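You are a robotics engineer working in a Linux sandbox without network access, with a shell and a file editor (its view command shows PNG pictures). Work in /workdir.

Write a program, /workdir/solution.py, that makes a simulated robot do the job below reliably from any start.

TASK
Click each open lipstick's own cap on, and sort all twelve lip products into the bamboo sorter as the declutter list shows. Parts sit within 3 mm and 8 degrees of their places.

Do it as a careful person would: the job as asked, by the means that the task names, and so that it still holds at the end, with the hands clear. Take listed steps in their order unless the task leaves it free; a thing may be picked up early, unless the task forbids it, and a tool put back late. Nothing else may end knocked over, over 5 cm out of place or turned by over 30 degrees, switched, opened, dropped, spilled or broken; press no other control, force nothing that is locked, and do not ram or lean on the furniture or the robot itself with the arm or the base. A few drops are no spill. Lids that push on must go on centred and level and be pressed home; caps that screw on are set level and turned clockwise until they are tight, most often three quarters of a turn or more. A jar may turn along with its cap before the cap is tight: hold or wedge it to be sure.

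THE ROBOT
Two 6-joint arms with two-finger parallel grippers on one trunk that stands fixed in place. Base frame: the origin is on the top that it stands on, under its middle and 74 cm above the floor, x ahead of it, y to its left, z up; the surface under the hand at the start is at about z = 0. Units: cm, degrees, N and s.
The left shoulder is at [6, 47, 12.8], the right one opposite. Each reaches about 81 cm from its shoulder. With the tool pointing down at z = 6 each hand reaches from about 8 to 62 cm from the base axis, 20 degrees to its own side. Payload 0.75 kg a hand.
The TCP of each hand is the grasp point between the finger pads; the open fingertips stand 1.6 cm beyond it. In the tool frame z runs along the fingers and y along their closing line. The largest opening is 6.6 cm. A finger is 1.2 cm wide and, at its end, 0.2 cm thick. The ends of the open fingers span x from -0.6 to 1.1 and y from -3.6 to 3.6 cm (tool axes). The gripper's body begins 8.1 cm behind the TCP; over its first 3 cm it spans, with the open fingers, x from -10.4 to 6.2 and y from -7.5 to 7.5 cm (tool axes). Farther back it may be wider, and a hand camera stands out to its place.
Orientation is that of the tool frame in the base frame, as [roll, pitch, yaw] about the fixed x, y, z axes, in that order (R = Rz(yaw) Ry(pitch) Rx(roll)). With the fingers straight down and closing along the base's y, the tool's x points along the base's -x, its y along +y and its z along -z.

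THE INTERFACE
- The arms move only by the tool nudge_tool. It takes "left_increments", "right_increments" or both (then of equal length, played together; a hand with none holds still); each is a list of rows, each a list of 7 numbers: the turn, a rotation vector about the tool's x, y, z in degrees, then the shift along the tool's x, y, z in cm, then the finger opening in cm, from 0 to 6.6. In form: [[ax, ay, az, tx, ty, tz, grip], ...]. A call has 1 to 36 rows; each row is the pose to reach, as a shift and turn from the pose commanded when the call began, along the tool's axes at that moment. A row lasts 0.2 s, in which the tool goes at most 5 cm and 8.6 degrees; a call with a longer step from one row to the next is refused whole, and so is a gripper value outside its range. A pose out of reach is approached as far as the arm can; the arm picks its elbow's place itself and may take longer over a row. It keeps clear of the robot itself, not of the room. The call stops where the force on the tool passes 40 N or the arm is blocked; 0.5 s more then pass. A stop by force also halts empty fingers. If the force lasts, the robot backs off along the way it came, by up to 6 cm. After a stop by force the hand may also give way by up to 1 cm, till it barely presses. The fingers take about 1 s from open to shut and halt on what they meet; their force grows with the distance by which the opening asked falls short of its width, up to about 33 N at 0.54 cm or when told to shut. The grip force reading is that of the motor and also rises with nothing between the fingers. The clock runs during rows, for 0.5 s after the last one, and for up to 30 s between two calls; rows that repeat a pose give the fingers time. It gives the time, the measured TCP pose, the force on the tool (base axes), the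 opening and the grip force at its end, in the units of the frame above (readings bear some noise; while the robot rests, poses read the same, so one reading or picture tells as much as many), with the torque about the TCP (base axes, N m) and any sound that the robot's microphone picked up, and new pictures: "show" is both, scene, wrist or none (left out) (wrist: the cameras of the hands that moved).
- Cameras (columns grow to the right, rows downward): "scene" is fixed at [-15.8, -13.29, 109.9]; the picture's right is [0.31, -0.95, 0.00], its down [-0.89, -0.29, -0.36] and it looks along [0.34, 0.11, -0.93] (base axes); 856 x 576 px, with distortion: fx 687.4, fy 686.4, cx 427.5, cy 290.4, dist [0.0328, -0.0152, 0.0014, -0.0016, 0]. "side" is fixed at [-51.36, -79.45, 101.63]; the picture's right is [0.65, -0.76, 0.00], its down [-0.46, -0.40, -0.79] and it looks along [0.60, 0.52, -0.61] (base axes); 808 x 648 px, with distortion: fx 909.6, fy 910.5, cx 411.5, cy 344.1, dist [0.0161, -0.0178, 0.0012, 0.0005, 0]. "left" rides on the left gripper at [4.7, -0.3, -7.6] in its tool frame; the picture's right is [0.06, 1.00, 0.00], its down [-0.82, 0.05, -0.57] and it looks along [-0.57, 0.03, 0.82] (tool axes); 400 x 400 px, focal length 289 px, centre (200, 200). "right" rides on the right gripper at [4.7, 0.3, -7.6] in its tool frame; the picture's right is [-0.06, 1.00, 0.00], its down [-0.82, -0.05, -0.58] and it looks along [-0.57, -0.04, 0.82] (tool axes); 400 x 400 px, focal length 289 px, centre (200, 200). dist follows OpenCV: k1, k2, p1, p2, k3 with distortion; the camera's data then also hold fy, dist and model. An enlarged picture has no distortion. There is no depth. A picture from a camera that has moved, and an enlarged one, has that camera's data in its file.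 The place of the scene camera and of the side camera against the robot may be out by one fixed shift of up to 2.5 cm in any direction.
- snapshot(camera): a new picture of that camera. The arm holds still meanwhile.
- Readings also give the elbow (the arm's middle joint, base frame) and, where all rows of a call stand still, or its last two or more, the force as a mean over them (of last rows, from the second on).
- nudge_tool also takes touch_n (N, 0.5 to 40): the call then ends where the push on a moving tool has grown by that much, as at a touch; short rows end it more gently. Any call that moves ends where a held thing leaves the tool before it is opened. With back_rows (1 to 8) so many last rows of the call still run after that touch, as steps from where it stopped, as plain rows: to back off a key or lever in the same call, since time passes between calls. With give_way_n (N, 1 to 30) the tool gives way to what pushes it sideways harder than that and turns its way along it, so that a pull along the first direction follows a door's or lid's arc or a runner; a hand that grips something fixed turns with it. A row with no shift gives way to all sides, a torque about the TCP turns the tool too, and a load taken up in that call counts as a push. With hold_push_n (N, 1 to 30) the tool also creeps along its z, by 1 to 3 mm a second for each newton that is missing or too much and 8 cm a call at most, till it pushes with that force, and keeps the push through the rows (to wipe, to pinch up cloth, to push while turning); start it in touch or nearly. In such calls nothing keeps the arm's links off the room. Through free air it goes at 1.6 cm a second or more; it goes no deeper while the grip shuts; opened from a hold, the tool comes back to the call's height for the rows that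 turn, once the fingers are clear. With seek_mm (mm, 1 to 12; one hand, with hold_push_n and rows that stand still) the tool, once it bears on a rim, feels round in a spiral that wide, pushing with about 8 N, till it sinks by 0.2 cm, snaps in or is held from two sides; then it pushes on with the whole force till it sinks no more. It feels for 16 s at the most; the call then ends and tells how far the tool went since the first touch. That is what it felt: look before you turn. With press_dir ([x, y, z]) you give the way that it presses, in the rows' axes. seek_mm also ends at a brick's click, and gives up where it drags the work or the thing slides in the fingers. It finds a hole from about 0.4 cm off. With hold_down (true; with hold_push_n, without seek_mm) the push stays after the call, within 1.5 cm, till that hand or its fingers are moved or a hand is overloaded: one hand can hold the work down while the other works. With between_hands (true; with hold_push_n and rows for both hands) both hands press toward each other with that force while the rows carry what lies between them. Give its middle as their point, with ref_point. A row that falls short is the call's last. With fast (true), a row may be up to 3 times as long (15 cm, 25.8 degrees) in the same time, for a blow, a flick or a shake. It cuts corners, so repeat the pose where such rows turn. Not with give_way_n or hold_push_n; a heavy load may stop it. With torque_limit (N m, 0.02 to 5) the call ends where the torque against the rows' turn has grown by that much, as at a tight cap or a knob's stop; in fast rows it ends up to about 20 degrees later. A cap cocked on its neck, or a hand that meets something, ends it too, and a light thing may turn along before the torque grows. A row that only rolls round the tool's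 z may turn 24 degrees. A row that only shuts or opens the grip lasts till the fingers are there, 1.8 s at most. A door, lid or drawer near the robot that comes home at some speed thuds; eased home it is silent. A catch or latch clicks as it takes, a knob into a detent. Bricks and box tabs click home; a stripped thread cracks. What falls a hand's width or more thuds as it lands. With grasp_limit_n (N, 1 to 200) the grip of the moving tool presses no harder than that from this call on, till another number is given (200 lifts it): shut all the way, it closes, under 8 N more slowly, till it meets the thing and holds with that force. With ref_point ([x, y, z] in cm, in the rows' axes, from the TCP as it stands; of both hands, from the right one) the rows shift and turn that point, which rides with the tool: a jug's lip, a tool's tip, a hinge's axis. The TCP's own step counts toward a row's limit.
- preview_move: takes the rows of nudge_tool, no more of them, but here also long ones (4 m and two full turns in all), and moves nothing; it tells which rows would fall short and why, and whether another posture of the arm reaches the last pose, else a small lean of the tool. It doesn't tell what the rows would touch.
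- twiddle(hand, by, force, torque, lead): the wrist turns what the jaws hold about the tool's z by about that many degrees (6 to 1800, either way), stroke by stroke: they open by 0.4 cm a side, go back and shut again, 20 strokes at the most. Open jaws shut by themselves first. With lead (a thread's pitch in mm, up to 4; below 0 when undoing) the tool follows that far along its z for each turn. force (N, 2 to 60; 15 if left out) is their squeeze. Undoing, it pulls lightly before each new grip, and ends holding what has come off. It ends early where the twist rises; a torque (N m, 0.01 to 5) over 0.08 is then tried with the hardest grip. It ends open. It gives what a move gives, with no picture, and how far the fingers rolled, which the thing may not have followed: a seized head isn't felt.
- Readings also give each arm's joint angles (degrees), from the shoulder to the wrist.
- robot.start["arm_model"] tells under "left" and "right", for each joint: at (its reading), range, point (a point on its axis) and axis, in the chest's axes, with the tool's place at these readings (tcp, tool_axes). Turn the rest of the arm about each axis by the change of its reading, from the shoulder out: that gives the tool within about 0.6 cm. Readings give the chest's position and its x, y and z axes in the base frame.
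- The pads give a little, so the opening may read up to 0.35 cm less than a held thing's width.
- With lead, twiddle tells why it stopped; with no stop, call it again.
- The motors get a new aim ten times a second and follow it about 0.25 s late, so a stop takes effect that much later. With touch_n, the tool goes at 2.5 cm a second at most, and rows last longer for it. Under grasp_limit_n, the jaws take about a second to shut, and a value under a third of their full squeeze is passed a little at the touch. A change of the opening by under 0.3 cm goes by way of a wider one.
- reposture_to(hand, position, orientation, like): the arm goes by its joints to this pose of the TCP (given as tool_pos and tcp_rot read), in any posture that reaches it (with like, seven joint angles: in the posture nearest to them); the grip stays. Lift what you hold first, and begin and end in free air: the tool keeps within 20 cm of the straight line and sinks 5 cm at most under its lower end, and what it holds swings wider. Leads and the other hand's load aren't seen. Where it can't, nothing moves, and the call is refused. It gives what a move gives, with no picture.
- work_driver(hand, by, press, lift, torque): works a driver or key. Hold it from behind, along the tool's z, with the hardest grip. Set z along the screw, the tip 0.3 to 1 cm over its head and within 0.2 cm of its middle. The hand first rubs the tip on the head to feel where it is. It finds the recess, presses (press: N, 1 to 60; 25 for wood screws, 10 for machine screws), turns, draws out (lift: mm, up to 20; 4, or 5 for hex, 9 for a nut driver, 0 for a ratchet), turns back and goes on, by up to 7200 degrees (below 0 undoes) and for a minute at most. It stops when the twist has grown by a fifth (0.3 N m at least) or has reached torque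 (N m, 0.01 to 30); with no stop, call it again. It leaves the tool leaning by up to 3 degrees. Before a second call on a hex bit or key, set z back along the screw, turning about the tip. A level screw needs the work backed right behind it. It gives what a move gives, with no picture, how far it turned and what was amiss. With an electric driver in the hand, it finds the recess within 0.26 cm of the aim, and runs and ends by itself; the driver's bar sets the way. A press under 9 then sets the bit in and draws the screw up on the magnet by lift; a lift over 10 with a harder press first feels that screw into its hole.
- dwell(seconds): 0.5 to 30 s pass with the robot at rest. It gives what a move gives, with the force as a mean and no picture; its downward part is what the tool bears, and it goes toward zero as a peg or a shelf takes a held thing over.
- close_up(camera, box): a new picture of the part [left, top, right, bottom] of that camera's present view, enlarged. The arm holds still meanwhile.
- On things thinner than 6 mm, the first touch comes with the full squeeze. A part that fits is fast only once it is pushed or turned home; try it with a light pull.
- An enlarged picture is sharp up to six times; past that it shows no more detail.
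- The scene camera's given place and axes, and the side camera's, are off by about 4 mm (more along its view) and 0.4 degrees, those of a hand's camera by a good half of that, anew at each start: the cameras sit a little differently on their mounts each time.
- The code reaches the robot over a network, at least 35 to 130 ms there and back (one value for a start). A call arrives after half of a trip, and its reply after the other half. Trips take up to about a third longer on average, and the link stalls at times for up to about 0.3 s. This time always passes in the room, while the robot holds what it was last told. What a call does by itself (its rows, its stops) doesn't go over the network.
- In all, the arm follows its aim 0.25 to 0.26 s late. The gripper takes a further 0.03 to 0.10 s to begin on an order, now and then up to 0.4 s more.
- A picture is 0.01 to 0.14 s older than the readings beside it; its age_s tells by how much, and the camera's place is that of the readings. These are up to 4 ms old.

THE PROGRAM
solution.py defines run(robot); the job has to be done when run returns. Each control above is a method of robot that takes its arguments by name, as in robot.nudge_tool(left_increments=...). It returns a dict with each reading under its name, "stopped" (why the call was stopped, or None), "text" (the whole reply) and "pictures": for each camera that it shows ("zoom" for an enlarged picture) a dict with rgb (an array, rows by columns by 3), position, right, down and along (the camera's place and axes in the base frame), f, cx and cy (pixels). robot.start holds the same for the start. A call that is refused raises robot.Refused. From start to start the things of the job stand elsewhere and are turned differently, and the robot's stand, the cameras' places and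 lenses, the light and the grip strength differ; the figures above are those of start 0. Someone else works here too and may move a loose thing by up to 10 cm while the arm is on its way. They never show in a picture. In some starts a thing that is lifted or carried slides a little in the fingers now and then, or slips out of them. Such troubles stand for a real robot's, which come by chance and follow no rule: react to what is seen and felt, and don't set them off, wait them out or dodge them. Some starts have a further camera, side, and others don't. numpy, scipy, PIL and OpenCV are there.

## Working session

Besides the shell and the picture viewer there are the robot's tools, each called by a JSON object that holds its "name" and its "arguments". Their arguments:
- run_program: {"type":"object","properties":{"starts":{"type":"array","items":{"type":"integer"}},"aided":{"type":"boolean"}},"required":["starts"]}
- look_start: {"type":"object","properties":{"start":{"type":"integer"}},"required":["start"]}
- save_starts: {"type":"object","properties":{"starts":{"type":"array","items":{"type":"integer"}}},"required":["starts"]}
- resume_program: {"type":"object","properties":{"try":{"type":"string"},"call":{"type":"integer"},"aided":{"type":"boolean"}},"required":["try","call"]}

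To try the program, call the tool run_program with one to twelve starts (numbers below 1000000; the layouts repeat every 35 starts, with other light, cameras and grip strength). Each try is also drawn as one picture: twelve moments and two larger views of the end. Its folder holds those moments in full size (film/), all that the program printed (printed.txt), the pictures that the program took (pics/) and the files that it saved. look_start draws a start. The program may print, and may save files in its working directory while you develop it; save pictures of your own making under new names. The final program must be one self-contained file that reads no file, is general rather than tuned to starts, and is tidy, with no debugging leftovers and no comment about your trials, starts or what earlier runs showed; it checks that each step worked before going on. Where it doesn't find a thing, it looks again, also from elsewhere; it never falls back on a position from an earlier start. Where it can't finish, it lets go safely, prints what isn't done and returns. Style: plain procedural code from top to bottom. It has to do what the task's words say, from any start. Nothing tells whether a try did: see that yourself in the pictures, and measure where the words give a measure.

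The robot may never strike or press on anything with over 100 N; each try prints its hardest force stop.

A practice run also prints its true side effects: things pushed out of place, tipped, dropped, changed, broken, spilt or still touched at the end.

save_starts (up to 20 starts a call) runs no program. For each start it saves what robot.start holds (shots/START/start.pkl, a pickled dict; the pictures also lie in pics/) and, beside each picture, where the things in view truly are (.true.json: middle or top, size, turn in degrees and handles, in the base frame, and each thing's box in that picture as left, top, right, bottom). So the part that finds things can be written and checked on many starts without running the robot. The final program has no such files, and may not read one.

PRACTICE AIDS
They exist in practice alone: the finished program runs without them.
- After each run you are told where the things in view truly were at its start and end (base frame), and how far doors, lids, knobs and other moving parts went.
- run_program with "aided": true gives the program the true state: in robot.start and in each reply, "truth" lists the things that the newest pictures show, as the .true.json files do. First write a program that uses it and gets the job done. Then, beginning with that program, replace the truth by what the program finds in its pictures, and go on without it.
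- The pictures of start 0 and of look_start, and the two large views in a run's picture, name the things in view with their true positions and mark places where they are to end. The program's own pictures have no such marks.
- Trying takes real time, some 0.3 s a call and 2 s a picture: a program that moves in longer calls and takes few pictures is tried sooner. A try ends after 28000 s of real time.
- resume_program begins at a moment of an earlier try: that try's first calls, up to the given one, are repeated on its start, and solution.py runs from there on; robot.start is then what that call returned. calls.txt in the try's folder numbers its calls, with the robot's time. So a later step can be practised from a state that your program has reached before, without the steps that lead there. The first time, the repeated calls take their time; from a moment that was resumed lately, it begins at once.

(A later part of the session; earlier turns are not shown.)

```bash
cd /workdir; ls; wc -l src/*.py; cat build.sh; cat exp.py; cat solution.py
```

```text
__pycache__
allt.pkl
an1.py
an2.py
base.py
build.sh
dev.py
dm.py
ed.py
exp.py
fit1.py
fix.pkl
lay0.pkl
lay1.pkl
lg.sh
lib.py
m1.py
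m2.py
m3.py
m4.py
mklay.py
mont.py
mos.pkl
offl.py
pics
plot.py
prep.py
prep2.py
runs
shots
solution.py
src
start0
t2.py
t3.py
t5.py
t_cal.py
t_find.py
t_find2.py
t_find3.py
t_fix.py
t_fix2.py
t_held.py
t_plan.py
t_prof.py
tab.py
v
v1.py
  142 src/10_geometry.py
  146 src/20_motion.py
  152 src/30_vision.py
  116 src/40_fixtures.py
  123 src/45_shapes.py
  145 src/50_calibration.py
  243 src/55_finding.py
  392 src/60_planning.py
  335 src/70_handling.py
  179 src/80_job.py
 1973 total
#!/bin/bash
cd /workdir; cat src/[0-9]*.py > lib.py
from lib import *
import lib, pickle, time, os
np.set_printoptions(linewidth=220,suppress=True,precision=2)
os.makedirs('d',exist_ok=True);LOG=open('log.txt','w');T0=time.time();N=[0,0];LAST={}
NAMES={('slim',0):'wine',('slim',1):'sand',('slim',2):'tangerine',('wide',0):'toffee',('wide',1):'magenta',('wide',2):'grape',('pot',0):'lemon',('pot',1):'blueberry',('pot',2):'lime',('gloss',0):'aqua',('gloss',1):'ruby',('gloss',2):'amber'}
def short(t): return NAMES[t['kind'],t['section']]+'C'*('cap' in t['shape'])
def by(n): return next(t for t in W['things'] if short(t)==n)
def log(*a): print(f'[{N[1]}|{time.time()-T0:.0f}]',*[f'{x:.2f}' if isinstance(x,(float,np.floating)) else x for x in a],file=LOG,flush=True)
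def keep(v,name): pickle.dump({k:x for k,x in v.items() if k not in('log','gradients','tones','field','busy','spots')},open(name+'.pkl','wb'))
def picture(name,view,pts):
    im=view['rgb'].copy();im[view['hidden']]=im[view['hidden']]//2+[60,0,60]
    for u in project(view,pts):
        if np.abs(u).max()<9000: cv2.circle(im,(int((u[0]+.5)*16),int((u[1]+.5)*16)),11,(0,255,255),-1,cv2.LINE_AA,4)
    cv2.putText(im,f'{N[1]} {name}',(3,14),0,.5,(255,255,0));cv2.imwrite(f'd/{N[1]:04d}.jpg',im[:,:,::-1]);keep(view,f'd/{N[1]:04d}')
def trace(what,*a):
    if what in('locate','held'):
        t,view,T,score,share=a;view['T']=T;view['thing']={k:x for k,x in t.items() if k!='cap'};picture(f'{what} {short(t)} {score:.2f} {share:.2f}',view,outline_of(t['shape'],T,view['pose'][:3,3],.15)[:,:3])
        log(what,short(t),score,share,*((T[:3,3],'moved',T[:3,3]-t['pose'][:3,3]) if what=='locate' else ('change',untwist(pose(np.eye(3),-GRIP)@inv(view['tool'])@T@inv(t['in_hand'])@pose(np.eye(3),GRIP)))))
    elif what=='hollow': picture('hollow',a[0],a[1][:,:3]);log(what,*a[2:])
    elif what=='plan':
        t,cost,side,hold,start,place=a;log('== plan',short(t),cost,side,*(() if hold is None else ('tilt',np.arctan2(hold[0,2],-hold[2,2])/DEG,'heading',azimuth(-start[:,0]),start[:3,3])),'->',place[:3,3])
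    elif what in('found','checked'):
        if what=='checked': cv2.imwrite(f'd/survey{N[1]:04d}.jpg',a[0]['rgb'][:,:,::-1]);keep(a[0],f'd/survey{N[1]:04d}');a=()
        log(what,*a,*[f"{short(t)}:{t.get('score',0)*100:.0f}"+('held' if holder(t) else 'NONE' if t['pose'] is None else '' if upright(t['pose']) else 'L') for t in W['things']])
    elif what=='step': save(f's{N[1]}')
    else: log(what,*a)
lib.trace=trace
_call=lib.call
def call(name,**k):
    N[1]+=1;r=_call(name,**k);LAST.clear();LAST.update(r)
    if r.get('stopped') or r.get('heard'): log('!!',name,r.get('stopped'),r.get('heard'))
    return r
lib.call=call
def save(name='W'): pickle.dump((N[1],{k:v for k,v in W.items() if k!='robot'}),open(name+'.pkl','wb'))
def resume(robot,path):
    N[1],w=pickle.load(open('/workdir/runs/'+path,'rb'));W.update(w);W['robot']=robot;remember(robot.start)
    for s in SIDES: W['calibration'][s]=np.r_[W['calibration'][s],0,0][:23]
    W.setdefault('table',W['sorter']);W.setdefault('clicks',0)
    for t in W['things']:
        for k,v in dict(tried=[],setbacks=0,fumbles=0,cleared=False).items(): t.setdefault(k,v)
def setup(robot):
    begin(robot);v=find_fixtures();read_list(v);find_things(v,W['things'])
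    log(*[f"{short(t)}:{t.get('score',0):.2f}" for t in W['things']])
    for s in SIDES: calibrate_arm(s)
    save()
JL=open('joints.txt','w');_play=lib.play
def play(side,aims,**k):
    try: return _play(side,aims,**k)
    finally: print(N[1],side,sys._getframe(1).f_code.co_name,LAST.get('time_s'),*np.round(np.r_[inverse(side,W['aim'][side])/DEG,joints(side)/DEG,LAST.get(side+'_contact_force',[0,0,0]),W['width'][side]],2),file=JL,flush=True)
import sys
lib.play=play
class Enough(Exception): pass
def limit(seconds=1e9,setbacks=99):
    old=lib.trace;n=[0]
    def t(what,*a):
        old(what,*a);n[0]+=what=='setback'
        if what=='step' and (time.time()-T0>seconds or n[0]>=setbacks): raise Enough
    lib.trace=t
import sys; sys.path.insert(0,'/workdir')
from exp import *
def run(robot):
    limit(3300,9)
    try: lib.run(robot)
    except Enough: print('enough')
```

```bash
cd /workdir; cat src/00*.py src/10*.py src/20*.py
```

```text
import functools
import itertools

import cv2
import numpy as np
from scipy.optimize import least_squares
from scipy.spatial.transform import Rotation

# ---------------------------------------------------------------------------
# Geometry and kinematics
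# ---------------------------------------------------------------------------

DEG = np.pi / 180
UP = np.array([0.0, 0.0, 1.0])
CORNERS = np.array(list(itertools.product((-1, 1), repeat=3)))
SIDES = ('left', 'right')
SHOULDER = {'left': np.array([6.0, 47.0, 12.8]), 'right': np.array([6.0, -47.0, 12.8])}
UPPER_ARM, UPPER_ARM_BEND, FOREARM, HAND = np.hypot(6, 30), np.arctan2(6, 30), 30.0, 20.0
FLANGE = np.array([[0, 0, 1], [0, 1, 0], [-1, 0, 0.0]])
OPEN = 6.6
inv = np.linalg.inv
norm = np.linalg.norm

W = {}  # all that is known of the robot and the table during a run


def rx(a):
    return np.array([[1, 0, 0], [0, np.cos(a), -np.sin(a)], [0, np.sin(a), np.cos(a)]])


def ry(a):
    return np.array([[np.cos(a), 0, np.sin(a)], [0, 1, 0], [-np.sin(a), 0, np.cos(a)]])


def rz(a):
    return np.array([[np.cos(a), -np.sin(a), 0], [np.sin(a), np.cos(a), 0], [0, 0, 1]])


def unit(v):
    return v / (norm(v, axis=-1, keepdims=True) + 1e-12)


def wrap(degrees):
    return (degrees + 180) % 360 - 180


def azimuth(v):
    return np.arctan2(v[1], v[0]) / DEG


def pose(turn, place):
    T = np.eye(4)
    T[:3, :3], T[:3, 3] = turn, place
    return T


def flat(x, y, yaw, z=0.0):
    return pose(rz(yaw * DEG), [x, y, z])


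def twist(x):
    """Pose from a rotation vector in degrees and a shift."""
    return pose(cv2.Rodrigues(np.asarray(x[:3], float) * DEG)[0], x[3:6])


def untwist(T):
    return np.r_[Rotation.from_matrix(T[:3, :3]).as_rotvec(degrees=True), T[:3, 3]]


def shifted(T, shift):
    return pose(T[:3, :3], T[:3, 3] + shift)


def carry(T, points):
    return np.asarray(points) @ T[:3, :3].T + T[:3, 3]


def tool_pose(place, heading, tilt):
    """Fingers down, leaning by tilt toward the heading; the hand camera looks that way too."""
    return pose(rz(heading * DEG) @ ry(-tilt * DEG) @ np.diag([-1.0, 1, -1]), place)


def arm_points(side, q):
    """Elbow, wrist and the forearm's axes."""
    upper = rz(q[0]) @ ry(q[1])
    elbow = SHOULDER[side] + upper @ [6, 0, 30]
    fore = upper @ ry(q[2] - np.pi / 2)
    return elbow, elbow + FOREARM * fore[:, 0], fore


def forward(side, q):
    _, wrist, fore = arm_points(side, q)
    turn = fore @ rx(q[3]) @ ry(q[4]) @ rx(q[5])
    return pose(turn @ FLANGE, wrist + HAND * turn[:, 0])


def inverse(side, T):
    """Joint angles, elbow up and wrist unflipped; a stretched arm if T is too far away."""
    turn = T[:3, :3] @ FLANGE.T
    wrist = T[:3, 3] - HAND * turn[:, 0] - SHOULDER[side]
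    waist, radius, span = np.arctan2(wrist[1], wrist[0]), np.hypot(*wrist[:2]), norm(wrist)
    cosine = (span ** 2 + UPPER_ARM ** 2 - FOREARM ** 2) / (2 * span * UPPER_ARM)
    upper = np.arctan2(wrist[2], radius) + np.arccos(min(cosine, 1))
    fore = np.arctan2(wrist[2] - UPPER_ARM * np.sin(upper), radius - UPPER_ARM * np.cos(upper))
    shoulder = np.pi / 2 - upper - UPPER_ARM_BEND
    M = (rz(waist) @ ry(-fore)).T @ turn
    return np.array([waist, shoulder, np.pi / 2 - shoulder - fore, np.arctan2(M[1, 0], -M[2, 0]),
                     np.arccos(np.clip(M[0, 0], -1, 1)), np.arctan2(M[0, 1], M[0, 2])])


def gravity_load(q):
    """The weight's moment about each joint, in units of about its largest value."""
    elbow = (ry(q[1]) @ [6, 0, 30])[0]
    fore = ry(q[1] + q[2] - np.pi / 2)
    rolled = fore @ rx(q[3])
    hand = (rolled @ ry(q[4]))[:, 0]
    moment = np.array([-hand[1], hand[0], 0])
    outer = 1.35 * FOREARM * fore[0, 0] + 8 * hand[0]
    return np.array([0, (2.1 * elbow + outer) / 70, outer / 40, moment @ fore[:, 0], moment @ rolled[:, 1], 0])


def joint_error(q, calibration):
    """True joint angles less the ones read: zero offsets and bending under weight."""
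    return (calibration[:6] + calibration[6:12] * gravity_load(q)) * DEG


def foot_error(side, calibration):
    """How the arm's foot is tilted and shifted against the table."""
    foot = flat(*SHOULDER[side][:2], 0)
    return foot @ twist([*calibration[21:], 0, *calibration[18:21]]) @ inv(foot)


def true_pose(side, read, calibration=None):
    q = inverse(side, read)
    calibration = W['calibration'][side] if calibration is None else calibration
    return foot_error(side, calibration) @ forward(side, q + joint_error(q, calibration)) @ inv(forward(side, q)) @ read


def joints_for(side, T):
    """The joint readings at which the tool truly is at T."""
    q = inverse(side, inv(foot_error(side, W['calibration'][side])) @ T)
    return q - joint_error(q, W['calibration'][side])


# ---------------------------------------------------------------------------
# Moving
# ---------------------------------------------------------------------------

class Setback(Exception):
    """A step did not work out."""


def call(name, **arguments):
    """Calls the robot and keeps the readings of its reply."""
    reply = remember(getattr(W['robot'], name)(**arguments))
    W['clicks'] += any(sound in str(reply.get('heard')) for sound in ('snap', 'click'))
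    return reply


def remember(reply):
    for side in SIDES:
        if side + '_tool_pos' in reply:
            turn = Rotation.from_euler('xyz', reply[side + '_tcp_rot'], degrees=True).as_matrix()
            W['read'][side] = pose(turn, reply[side + '_tool_pos'])
            W['width'][side] = reply[side + '_gripper_width']
    return reply


def tool(side):
    return true_pose(side, W['read'][side])


def joints(side):
    return inverse(side, W['read'][side])


def sag(q):
    """How far the joints hang below their command."""
    return (gravity_load(q) * [0, 0.72, 0, 0.5, 0.5, 0] + [0, 0, 0.05, 0, 0, 0]) * DEG


def friction(q):
    """How far the joints trail behind their command."""
    return np.array([0.17, 0.1 + 0.6 * abs(gravity_load(q)[1]), 0.45, 0.2, 0.3, 0.3]) * DEG


def play(side, aims, step=4.5, hold=1, **options):
    """Commands the tool through these poses, as the arm reads them, and returns the last reply."""
    path, last = [], W['aim'][side]
    for aim in aims:
        change = untwist(inv(last) @ aim)
        count = int(np.ceil(max(norm(change[:3]) / 7.5, norm(change[3:]) / step, 1e-6)))
        path += [last @ twist(change * (i + 1) / count) for i in range(count)]
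        last = aim
    path += [last] * hold
    for first in range(0, len(path), 36):
        part = path[first:first + 36]
        rows = [[*untwist(inv(W['aim'][side]) @ T).tolist(), W['opening'][side]] for T in part]
        reply = call('nudge_tool', **{side + '_increments': rows}, **options)
        W['aim'][side] = part[-1]
        behind = untwist(inv(W['read'][side]) @ part[-1])
        if reply['stopped']:
            W['aim'].update(W['read'])
            raise Setback(reply['stopped'])
        if norm(behind[:3]) > 7 or norm(behind[3:]) > 4.5:
            anchor(side)
            raise Setback(f'the {side} arm did not follow')
    return reply


def anchor(side):
    """Makes the commanded pose known, by ordering the arm to stay where it is."""
    q = joints(side)
    aim = forward(side, q - sag(q))
    angles = Rotation.from_matrix(aim[:3, :3]).as_euler('xyz', degrees=True)
    try:
        call('reposture_to', hand=side, position=aim[:3, 3].tolist(), orientation=angles.tolist())
    except W['robot'].Refused:
        aim = W['read'][side]
    W['aim'][side] = aim


def set_opening(side, opening, **options):
    W['opening'][side] = float(np.clip(opening, 0, OPEN))
    return play(side, [W['aim'][side]], **options)


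def straight(start, end, step=1.5):
    """Poses along a straight line, without the first."""
    change = untwist(inv(start) @ end)
    count = int(np.ceil(max(norm(change[:3]) / 5, norm(change[3:]) / step, 1e-6)))
    return [start @ twist(change * (i + 1) / count) for i in range(count)]


def joint_path(side, stations):
    """Joint readings, one to a row, that lead the tool from where it is through these true poses."""
    path = [joints(side)]
    for T in stations:
        start, change = path[-1], joints_for(side, T) - path[-1]
        count = int(np.ceil(max((np.abs(change) / DEG / [3, 3, 4, 6, 6, 6.5]).max(), 1e-6)))
        path += [start + change * (i + 1) / count for i in range(count)]


def swing(side, stations):
    """Goes through true tool poses, with the command leading by the joints' sag and friction."""
    path = joint_path(side, stations)
    lead = inverse(side, W['aim'][side]) - path[0]
    direction, aims = np.clip((lead + sag(path[0])) / friction(path[0]), -1, 1), []
    for last, q in zip(path, path[1:]):
        direction = np.clip(direction + (q - last) / (0.08 * DEG), -1, 1)
        aims.append(forward(side, q - sag(q) + friction(q) * direction))
    return play(side, aims)


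def lift(side, height):
    swing(side, [within_reach(side, T) for T in straight(tool(side), shifted(tool(side), height * UP), 0.8)])


def offset_from(side, point, goal):
    """From a point that rides on the tool to its goal."""
    return goal - carry(tool(side), point)


def sink(side, point, goal, depth):
    """One step down, which also leans back toward the goal if the point has drifted."""
    aside = offset_from(side, point, goal) * [1, 1, 0]
    shift = unit(aside) * np.clip(0.7 * (norm(aside) - 0.08), 0, 0.15) - depth * UP
    return play(side, [shifted(W['aim'][side], shift)], step=0.6, hold=0)


def close_in(side, point, goal, tolerance):
    """Brings a point that rides on the tool to the goal. Tells whether it got within about the tolerance.

    The joints stick when they reverse. So every try backs off and comes in from above along the same
    line, without turning the tool, which leaves them all ready to go on straight down.
    """
    q = joints(side)
    downward = np.where(inverse(side, shifted(W['read'][side], -UP)) >= q, 1, -1)
    downward[0] = 1
    run_up = arm_points(side, q - downward * (2 * friction(q) + 0.35 * DEG))[1] - arm_points(side, q)[1]
    for attempt in range(7):
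        offset = offset_from(side, point, goal)
        if attempt and norm(offset[:2]) < tolerance * (1 + 0.15 * (attempt - 1)) and abs(offset[2]) < 0.25:
            return True
        aim = shifted(W['aim'][side], offset * (1 if norm(offset) > 0.2 else 0.7))
        play(side, [shifted(aim, share * run_up) for share in (1, 0.9, 0.45, 0.17, 0.05, 0)], hold=0)
    return norm(offset_from(side, point, goal)[:2]) < 0.25cat: 'src/00*.py': No such file or directory
```

```bash
cd /workdir; cat src/30*.py src/40*.py src/45*.py
```

```text
# ---------------------------------------------------------------------------
# Pictures and the fitting of outlines to them
# ---------------------------------------------------------------------------

def given_pose(picture):
    axes = np.c_[picture['right'], picture['down'], picture['along']]
    return pose(Rotation.from_matrix(axes).as_matrix(), picture['position'])


def make_view(rgb, camera_pose, f, cx, cy):
    """A pinhole picture. 'log' is its logarithm, in which shade is only an offset."""
    return {'rgb': rgb, 'log': np.log(rgb.astype(np.float32) + 6), 'pose': camera_pose, 'f': f,
            'centre': np.array([cx - 0.5, cy - 0.5]), 'hidden': np.zeros(rgb.shape[:2], bool),
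            'scale': f * max(-camera_pose[2, 2], 0.3) / camera_pose[2, 3]}  # about so many pixels per cm on the table


def project(view, points):
    local = (points - view['pose'][:3, 3]) @ view['pose'][:3, :3]
    return view['f'] * local[..., :2] / np.maximum(local[..., 2:], 0.1) + view['centre']


def sight_line(view, pixel):
    xy = (np.asarray(pixel) - view['centre']) / view['f']
    return np.concatenate([xy, np.ones_like(xy[..., :1])], -1) @ view['pose'][:3, :3].T


def at_height(view, pixel, z):
    line = sight_line(view, pixel)
    return view['pose'][:3, 3] + line * (z - view['pose'][2, 3]) / line[..., 2:]


def pixels_per_cm(view, point):
    return view['f'] / max((point - view['pose'][:3, 3]) @ view['pose'][:3, 2], 1.0)


def sample(image, pixels):
    """Bilinear lookup, zero outside of the image; the last axis holds the channels."""
    count = pixels.size // 2
    padded = np.zeros((count // 1024 + 1, 1024, 2), np.float32)
    padded.reshape(-1, 2)[:count] = pixels.reshape(-1, 2)
    values = cv2.remap(image, padded, None, cv2.INTER_LINEAR)
    values = values.reshape(padded.size // 2, -1)
    return values[:count].reshape(*pixels.shape[:-1], values.shape[1])


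def in_sight(view, pixels):
    height, width = view['hidden'].shape
    column = np.clip(pixels[..., 0], 0, width - 1).astype(int)
    row = np.clip(pixels[..., 1], 0, height - 1).astype(int)
    return ((pixels > 2) & (pixels < [width - 3, height - 3])).all(-1) & ~view['hidden'][row, column]


def paint(image, pixels, value):
    cv2.fillConvexPoly(image, cv2.convexHull(np.clip(pixels, -9000, 9000).astype(np.int32)), value)


def gradients(view):
    if 'gradients' not in view:
        smooth = cv2.GaussianBlur(view['log'], (0, 0), 0.9)
        view['gradients'] = [cv2.Sobel(smooth, cv2.CV_32F, dx, 1 - dx, scale=1 / 8) for dx in (1, 0)]
    return view['gradients']


def edge_field(view, blur):
    """Edge directions as doubled angles, with a strength that saturates, spread over blur pixels."""
    gx, gy = gradients(view)
    field = np.dstack([(gx * gx - gy * gy).sum(2), (2 * gx * gy).sum(2)])
    field /= norm(field, axis=2, keepdims=True) + 0.035 ** 2
    field[view['hidden']] = 0
    return cv2.GaussianBlur(field, (0, 0), blur) * max(1.0, 0.7 * blur)


def drawn(view, outline):
    """Pixels and unit normals of an outline, given as rows of a point and its tangent."""
    pixels = project(view, outline[..., :3])
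    along = unit(project(view, outline[..., :3] + 0.01 * outline[..., 3:6]) - pixels)
    return pixels, np.stack([along[..., 1], -along[..., 0]], -1)


def edge_support(field, pixels, normals):
    seen = sample(field, pixels)
    nx, ny = normals[..., 0], normals[..., 1]
    return seen[..., 0] * (nx * nx - ny * ny) + seen[..., 1] * 2 * nx * ny


def slide_onto_edges(view, outline, span):
    """The shift across the line of sight, of up to span, that brings the outline onto the most edges."""
    scale = pixels_per_cm(view, outline[:, :3].mean(0))
    blur = max(1.5, span * scale / 16)
    steps = np.arange(-16, 17) * span / 16
    shifts = np.stack(np.meshgrid(steps, steps), -1).reshape(-1, 2)
    pixels, normals = drawn(view, outline[::1 + len(outline) // 250])
    support = edge_support(edge_field(view, blur), pixels + scale * shifts[:, None], normals).mean(1)
    return view['pose'][:3, :2] @ shifts[(support * (1 - 0.15 * (norm(shifts, axis=1) / span) ** 2)).argmax()]


def fit_edges(view, draw, spread, reaches):
    """Moves the outline draw(x) onto the nearest edges, from x = 0 with a prior of that spread.

    Returns x, the share of the visible outline that lies on an edge, the number of visible
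    points and the information matrix of x.
    """
    gx, gy = gradients(view)
    x, prior = np.zeros(len(spread)), np.diag(1 / np.asarray(spread, float) ** 2)
    for reach in reaches:
        pixels, normals = draw(x)
        seen = in_sight(view, pixels)
        if seen.sum() < 8:
            return x, 0.0, 0, prior
        pixels, normals = pixels[seen], normals[seen]
        slope = np.stack([((draw(x + 1e-3 * step)[0][seen] - pixels) * normals).sum(1) * 1e3
                          for step in np.eye(len(x))], 1)
        steps = np.linspace(-reach, reach, 33)
        probes = pixels[:, None] + steps[:, None] * normals[:, None]
        dx, dy, nx, ny = sample(gx, probes), sample(gy, probes), normals[:, None, :1], normals[:, None, 1:]
        across = norm(dx * nx + dy * ny, axis=2) - 0.7 * norm(dx * ny - dy * nx, axis=2)
        across *= in_sight(view, probes)
        peaks = np.zeros_like(across)
        peaks[:, 1:-1] = across[:, 1:-1] * (across[:, 1:-1] >= np.maximum(across[:, :-2], across[:, 2:]))
        best = (np.sqrt(np.maximum(peaks, 0)) * np.exp(-(steps / reach) ** 2)).argmax(1)
        offset, strength = steps[best], np.clip(peaks[np.arange(len(best)), best] / 0.04, 0, 1)
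        change = np.zeros(len(x))
        for scale in (1.0, 0.5, 0.3, 0.25, 0.25):
            weight = strength / (1 + ((offset - slope @ change) / (scale * reach)) ** 2)
            information = slope.T @ (weight[:, None] * slope) + prior
            change = np.linalg.solve(information, slope.T @ (weight * offset) - prior @ x)
        x = x + change
    on_edge = (np.abs(offset - slope @ change) < 0.5 * reaches[-1]) & (strength > 0.3)
    return x, on_edge.mean(), len(offset), information


def circle(centre, radius, count):
    angle = np.linspace(0, 2 * np.pi, count, endpoint=False)
    c, s, zero = np.cos(angle), np.sin(angle), np.zeros(count)
    return np.c_[centre + radius * np.c_[c, s, zero], -s, c, zero]


def segment(a, b, step):
    a, b = np.asarray(a, float), np.asarray(b, float)
    count = max(2, int(norm(b - a) / step))
    return np.c_[a + np.outer((np.arange(count) + 0.5) / count, b - a), np.tile(unit(b - a), (count, 1))]


def rectangle(centre, half_x, half_y, step):
    corners = np.asarray(centre) + np.array([[1, -1, 0], [1, 1, 0], [-1, 1, 0], [-1, -1, 0]]) * [half_x, half_y, 0]
    return np.vstack([segment(corners[i - 1], corners[i], step) for i in range(4)])


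def placed(T, outline):
    return np.c_[carry(T, outline[:, :3]), outline[:, 3:6] @ T[:3, :3].T]


# ---------------------------------------------------------------------------
# The sorter, the rack, the tray and the list
# ---------------------------------------------------------------------------

SORTER_TOP, RACK_TOP, RACK_FLOOR, TRAY_RIM, TRAY_FLOOR = 3.0, 2.2, 0.7, 1.4, 0.4
FOOTPRINT = {'sorter': (8.2, 19.5), 'rack': (7.5, 9.0), 'tray': (8.9, 9.9)}  # half sizes
TABLE = np.array([[-2, -1.3], [39, 59]])  # its middle and half size, from the sorter
SECTION_NAMES = ('KEEP', 'MAYBE', 'GIVE AWAY')
PRODUCT_NAMES = {'slim': 'slim lipstick', 'wide': 'wide lipstick', 'pot': 'balm pot', 'gloss': 'gloss'}
SECTIONS = (12.8, 0.0, -12.8)  # along the sorter's y
HOLLOW_FLOOR = {'slim': 0.8, 'wide': 0.8, 'pot': 2.1, 'gloss': 2.35}
HOLLOWS = {'slim': (5.6, 3.0), 'wide': (5.6, -3.0), 'pot': (0.7, 0.0), 'gloss': (-3.8, 0.0)}
MOUTH = {'slim': 0.82, 'wide': 1.12, 'pot': 1.97}
RACK_HOLES = [((u, v), 'slim' if size == 's' else 'wide')
              for u, row in ((5.2, 'swsw'), (0, 'wssw'), (-5.2, 'swws'))
              for v, size in zip((6.9, 2.3, -2.3, -6.9), row)]
SHEET = pose(ry(-60 * DEG), [0, 0, 0])  # x up the sheet, y to its left, from the middle of its foot
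COLUMNS = (13.7, 0.0, -13.7)
ICONS = {'slim': (20.8, 4.05, (0.7, 0.25)), 'wide': (15.3, 4.05, (0.6, 0.5)),  # a coloured patch: up, left, half size
         'pot': (9.45, 4.05, (0.3, 1.0)), 'gloss': (3.65, 4.9, (0.25, 0.7))}


def sorter_outline(step):
    parts = [rectangle([0, 0, SORTER_TOP], 8.2, 19.5, 2 * step)]
    for middle in SECTIONS:
        for kind, radius in MOUTH.items():
            u, v = HOLLOWS[kind]
            parts.append(circle([u, middle + v, SORTER_TOP], radius, int(10 * radius / step)))
        parts.append(rectangle([HOLLOWS['gloss'][0], middle, SORTER_TOP], 1.0, 4.8, step))
        parts.append(rectangle([-6.68, middle, SORTER_TOP], 1.09, 5.92, step))
    for v in (6.5, 6.3, -6.3, -6.5):
        parts.append(segment([8, v, SORTER_TOP], [-8, v, SORTER_TOP], step))
    return np.vstack(parts)


def rack_outline(step):
    holes = [circle([u, v, RACK_TOP], MOUTH[kind], int(10 * MOUTH[kind] / step)) for (u, v), kind in RACK_HOLES]
    return np.vstack(holes + [rectangle([0, 0, RACK_TOP], 7.5, 9.0, step)])


def tray_outline(step):
    return rectangle([0, 0, TRAY_RIM], 8.9, 9.9, step / 2)


def list_outline(step):
    parts = [rectangle([14.85, 0, 0], 14.85, 21, step)]
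    for middle in COLUMNS:
        parts += [rectangle([13.3, middle, 0], 12.6, 6.5, step),
                  segment([22.7, middle - 6.5, 0], [22.7, middle + 6.5, 0], step),
                  rectangle([19.7, middle + 4.05, 0], 2.35, 0.55, step / 2),
                  rectangle([14.3, middle + 4.05, 0], 2.1, 0.87, step / 2),
                  rectangle([9.4, middle + 4.05, 0], 0.72, 1.55, step / 2),
                  rectangle([3.65, middle + 4.05, 0], 0.6, 2.2, step / 2)]
    return placed(SHEET, np.vstack(parts))


def base_plate_outline(eye):
    """The outer edges of the arms' octagonal base plates, as seen from the eye."""
    parts = []
    for side, angle in itertools.product(SIDES, range(-135, 136, 45)):
        out, along = rz(angle * DEG)[:, 0], rz(angle * DEG)[:, 1]
        middle = SHOULDER[side] * [1, 1, 0] + 10.2 * out
        middle[2] = 0 if (eye - middle) @ out > 0 else 0.85
        parts.append(segment(middle - 3.8 * along, middle + 3.8 * along, 0.4))
    return np.vstack(parts)


FIXTURES = {  # outline, and the stretch of x, y and yaw in which to search
    'sorter': (sorter_outline, (18, 48), (-14, 18), (-30, 30)),
    'rack': (rack_outline, (20, 50), (20, 52), (-180, 180)),
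    'tray': (tray_outline, (18, 52), (-46, -14), (-90, 90)),
    'list': (list_outline, (34, 62), (-18, 16), (-24, 24)),
}


def search_fixture(view, name):
    """The fixture's pose on the table, and the share of its outline that the picture bears out."""
    outline, xs, ys, yaws = FIXTURES[name]
    grid = np.stack(np.meshgrid(np.arange(*xs, 0.5), np.arange(*ys, 0.5), 0), -1).reshape(-1, 1, 3)
    middle = grid.mean((0, 1))
    scale = pixels_per_cm(view, middle)
    field, coarse, found = edge_field(view, 0.25 * scale), outline(2.0), []
    camera = view['pose'][:3, :3]
    local_grid = (grid @ camera).astype(np.float32)
    for yaw in np.arange(*yaws, 3.0 if name == 'rack' else 2.0):
        turned = placed(flat(0, 0, yaw), coarse)
        normals = drawn(view, placed(pose(np.eye(3), middle), turned))[1].astype(np.float32)
        local = local_grid + ((turned[:, :3] - view['pose'][:3, 3]) @ camera).astype(np.float32)
        pixels = np.stack([local[..., i] / local[..., 2] * float(view['f']) + float(view['centre'][i])
                           for i in (0, 1)], -1)
        scores = edge_support(field, pixels, normals).mean(1)
        found.append((scores.max(), *grid[scores.argmax(), 0, :2], yaw))
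    fits = [fit_fixture(view, name, flat(*start[1:]), 0.6 * scale) for start in sorted(found)[-4:]]
    return max(fits, key=lambda fit: fit[1])


def fit_fixture(view, name, start, reach):
    outline = FIXTURES[name][0](0.5)

    def moved(x):
        return start @ flat(*x)

    x, share, count, _ = fit_edges(view, lambda x: drawn(view, placed(moved(x), outline)), [2, 2, 5],
                                   np.geomspace(max(reach, 2.5), 2.5, 5))
    return moved(x), share * min(1, count / (0.5 * len(outline)))


def fit_camera(view, outline, spread, reach):
    """The camera's pose from a known outline, with the share on edges, count and information."""
    def draw(x):
        return drawn(dict(view, pose=view['pose'] @ twist(x)), outline)

    x, share, count, information = fit_edges(view, draw, spread, np.geomspace(reach, 2, 6))
    return view['pose'] @ twist(x), share, count, information


# ---------------------------------------------------------------------------
# The shapes of the things
# ---------------------------------------------------------------------------

# Round things from the foot up: height, radius, and whether the stretch above has the thing's colour.
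PROFILES = {
    'open slim': [(0, 0.695, 1), (4.22, 0.695, 0), (4.4, 0.695, 0), (4.4, 0.52, 0),
                  (7.38, 0.52, 0), (7.38, 0.47, 1), (8.03, 0.27, 1)],
    'open wide': [(0, 0.985, 1), (3.17, 0.985, 0), (3.35, 0.985, 0), (3.35, 0.765, 0),
                  (6.0, 0.765, 0), (6.0, 0.72, 1), (6.55, 0.45, 1)],
    'slim cap': [(0, 0.695, 1), (4.13, 0.695, 1)],
    'wide cap': [(0, 0.99, 1), (3.72, 0.99, 1)],
    'slim': [(0, 0.695, 1), (4.25, 0.695, 0), (4.55, 0.695, 1), (8.7, 0.695, 1)],
    'wide': [(0, 0.985, 1), (3.25, 0.985, 0), (3.55, 0.99, 1), (7.3, 0.99, 1)],
    'pot': [(0, 1.815, 0), (1.15, 1.815, 1), (2.22, 1.81, 1)],
}
GLOSS = np.array([4.56, 0.82, 0.82])  # half of its size; it lies along x, cap first
HEIGHT = {'open slim': 8.3, 'open wide': 6.8, 'slim cap': 4.2, 'wide cap': 3.8,
          'slim': 8.8, 'wide': 7.4, 'pot': 2.4, 'gloss': 1.7}
CAP_SEAT = {'open slim': 4.58, 'open wide': 3.6}


def radius(shape):
    return GLOSS[1] if shape == 'gloss' else PROFILES[shape][0][1]


def middle(shape, T):
    return carry(T, UP * HEIGHT[shape] / 2)


def bounds(shape, T, margin=0.0):
    """The corners of a box round the thing."""
    half = np.array([GLOSS[0] if shape == 'gloss' else radius(shape), radius(shape), HEIGHT[shape] / 2])
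    return carry(T, CORNERS * (half + margin) + UP * half[2])


def overshoot(*excesses):
    """The signed distance from a box or cylinder, given how far points exceed each of its limits."""
    outside = np.sqrt(sum(np.maximum(excess, 0) ** 2 for excess in excesses))
    return outside + np.minimum(functools.reduce(np.maximum, excesses), 0)


def box_distance(points, half):
    return overshoot(*(np.abs(points[..., i]) - half[i] for i in range(3)))


def distance(shape, points):
    """From points in the thing's frame to its surface; below zero inside."""
    if shape == 'gloss':
        return box_distance(points - UP * GLOSS[2], GLOSS)
    heights, radii, _ = zip(*PROFILES[shape])
    x, y, z = np.moveaxis(points, -1, 0)
    return overshoot(np.sqrt(x * x + y * y) - np.interp(z, heights, radii), np.abs(z - heights[-1] / 2) - heights[-1] / 2)


def round_edges(profile, eye, step):
    parts = [circle([0, 0, z], r, int(6.3 * r / step) + 4) for z, r, _ in profile]
    for (z0, r0, _), (z1, r1, _) in zip(profile, profile[1:]):
        cosine = (r0 + (r1 - r0) / max(z1 - z0, 1e-6) * (eye[2] - z0)) / norm(eye[:2])
        if z1 - z0 > 0.3 and abs(cosine) < 0.98:
            for sign in (1, -1):
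                out = rz(azimuth(eye) * DEG + sign * np.arccos(cosine))[:, 0]
                parts.append(segment(r0 * out + z0 * UP, r1 * out + z1 * UP, step))
    return np.vstack(parts)


def gloss_edges(step):
    corners = CORNERS * GLOSS + UP * GLOSS[2]
    joint = corners[4:] * [0, 1, 1] + [1.25, 0, 0]
    return np.vstack([segment(a, b, step if a[0] == b[0] else 2 * step) for group in (corners, joint)
                      for a, b in itertools.combinations(group, 2) if (a != b).sum() == 1])


def outline_of(shape, T, eye, step):
    """The edges of a thing at T that the eye sees, less those that are sunk in a hollow."""
    local_eye = carry(inv(T), eye)
    edges = gloss_edges(step) if shape == 'gloss' else round_edges(PROFILES[shape], local_eye, step)
    rays = edges[:, None, :3] + unit(local_eye - edges[:, None, :3]) * np.geomspace(0.08, 10, 24)[:, None]
    edges = edges[distance(shape, rays).min(1) > -0.012]
    if shape == 'gloss':  # the liquid shows through its clear body
        edges = np.vstack([edges, rectangle([-1.62, 0, 1.48], 2.65, 0.67, 1.5 * step)])
    edges = placed(T, edges)
    return edges[edges[:, 2] > ground(T[:3, 3]) - 0.3] if sunk(T) else edges


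def patches_of(shape, T, eye):
    """Points that the eye should see in the thing's colour, and points on or round it that it should not."""
    centre, local_eye = UP * HEIGHT[shape] / 2, carry(inv(T), eye)
    size = norm(bounds(shape, np.eye(4))[0] - centre) + 0.6
    across = np.linalg.svd((centre - local_eye)[None])[2][1:]
    steps = np.arange(-size, size, 0.33)
    plane = centre + np.stack(np.meshgrid(steps, steps), -1).reshape(-1, 2) @ across
    plane = plane[distance(shape, plane[:, None] + unit(plane - local_eye)[:, None] * steps[::3, None]).min(1) < 0.8]
    rays = plane[:, None] + unit(plane - local_eye)[:, None] * np.arange(-size, size, 0.2)[:, None]
    gaps = distance(shape, rays)
    least, each = gaps.min(1), np.arange(len(rays))
    points = rays[each, np.where(least < 0, (gaps < 0).argmax(1), gaps.argmin(1))]
    profile = PROFILES.get(shape, [(0, 0, 1)])
    stretch = np.maximum(np.searchsorted([ring[0] for ring in profile], points[:, 2]) - 1, 0)
    coloured = np.array([ring[2] for ring in profile], bool)[stretch]
    points = carry(T, points)
    shown = points[:, 2] > (ground(T[:3, 3]) if sunk(T) else -9)
    inside = shown & (least < -0.1)
    return points[inside & coloured], points[inside & ~coloured | shown & (least > 0.15) & (least < 0.5)]


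def ground(points):
    """The height of the table, or of the fixture that stands there."""
    height = np.zeros(np.shape(points)[:-1])
    for name, top in (('tray', TRAY_FLOOR), ('rack', RACK_TOP), ('sorter', SORTER_TOP)):
        over = (np.abs(carry(inv(W[name]), points)[..., :2]) < FOOTPRINT[name]).all(-1)
        height = np.where(over, top, height)
    return height


def sunk(T):
    return upright(T) and T[2, 3] < ground(T[:3, 3]) - 0.45


def upright(T):
    return T[2, 2] > 0.8
```

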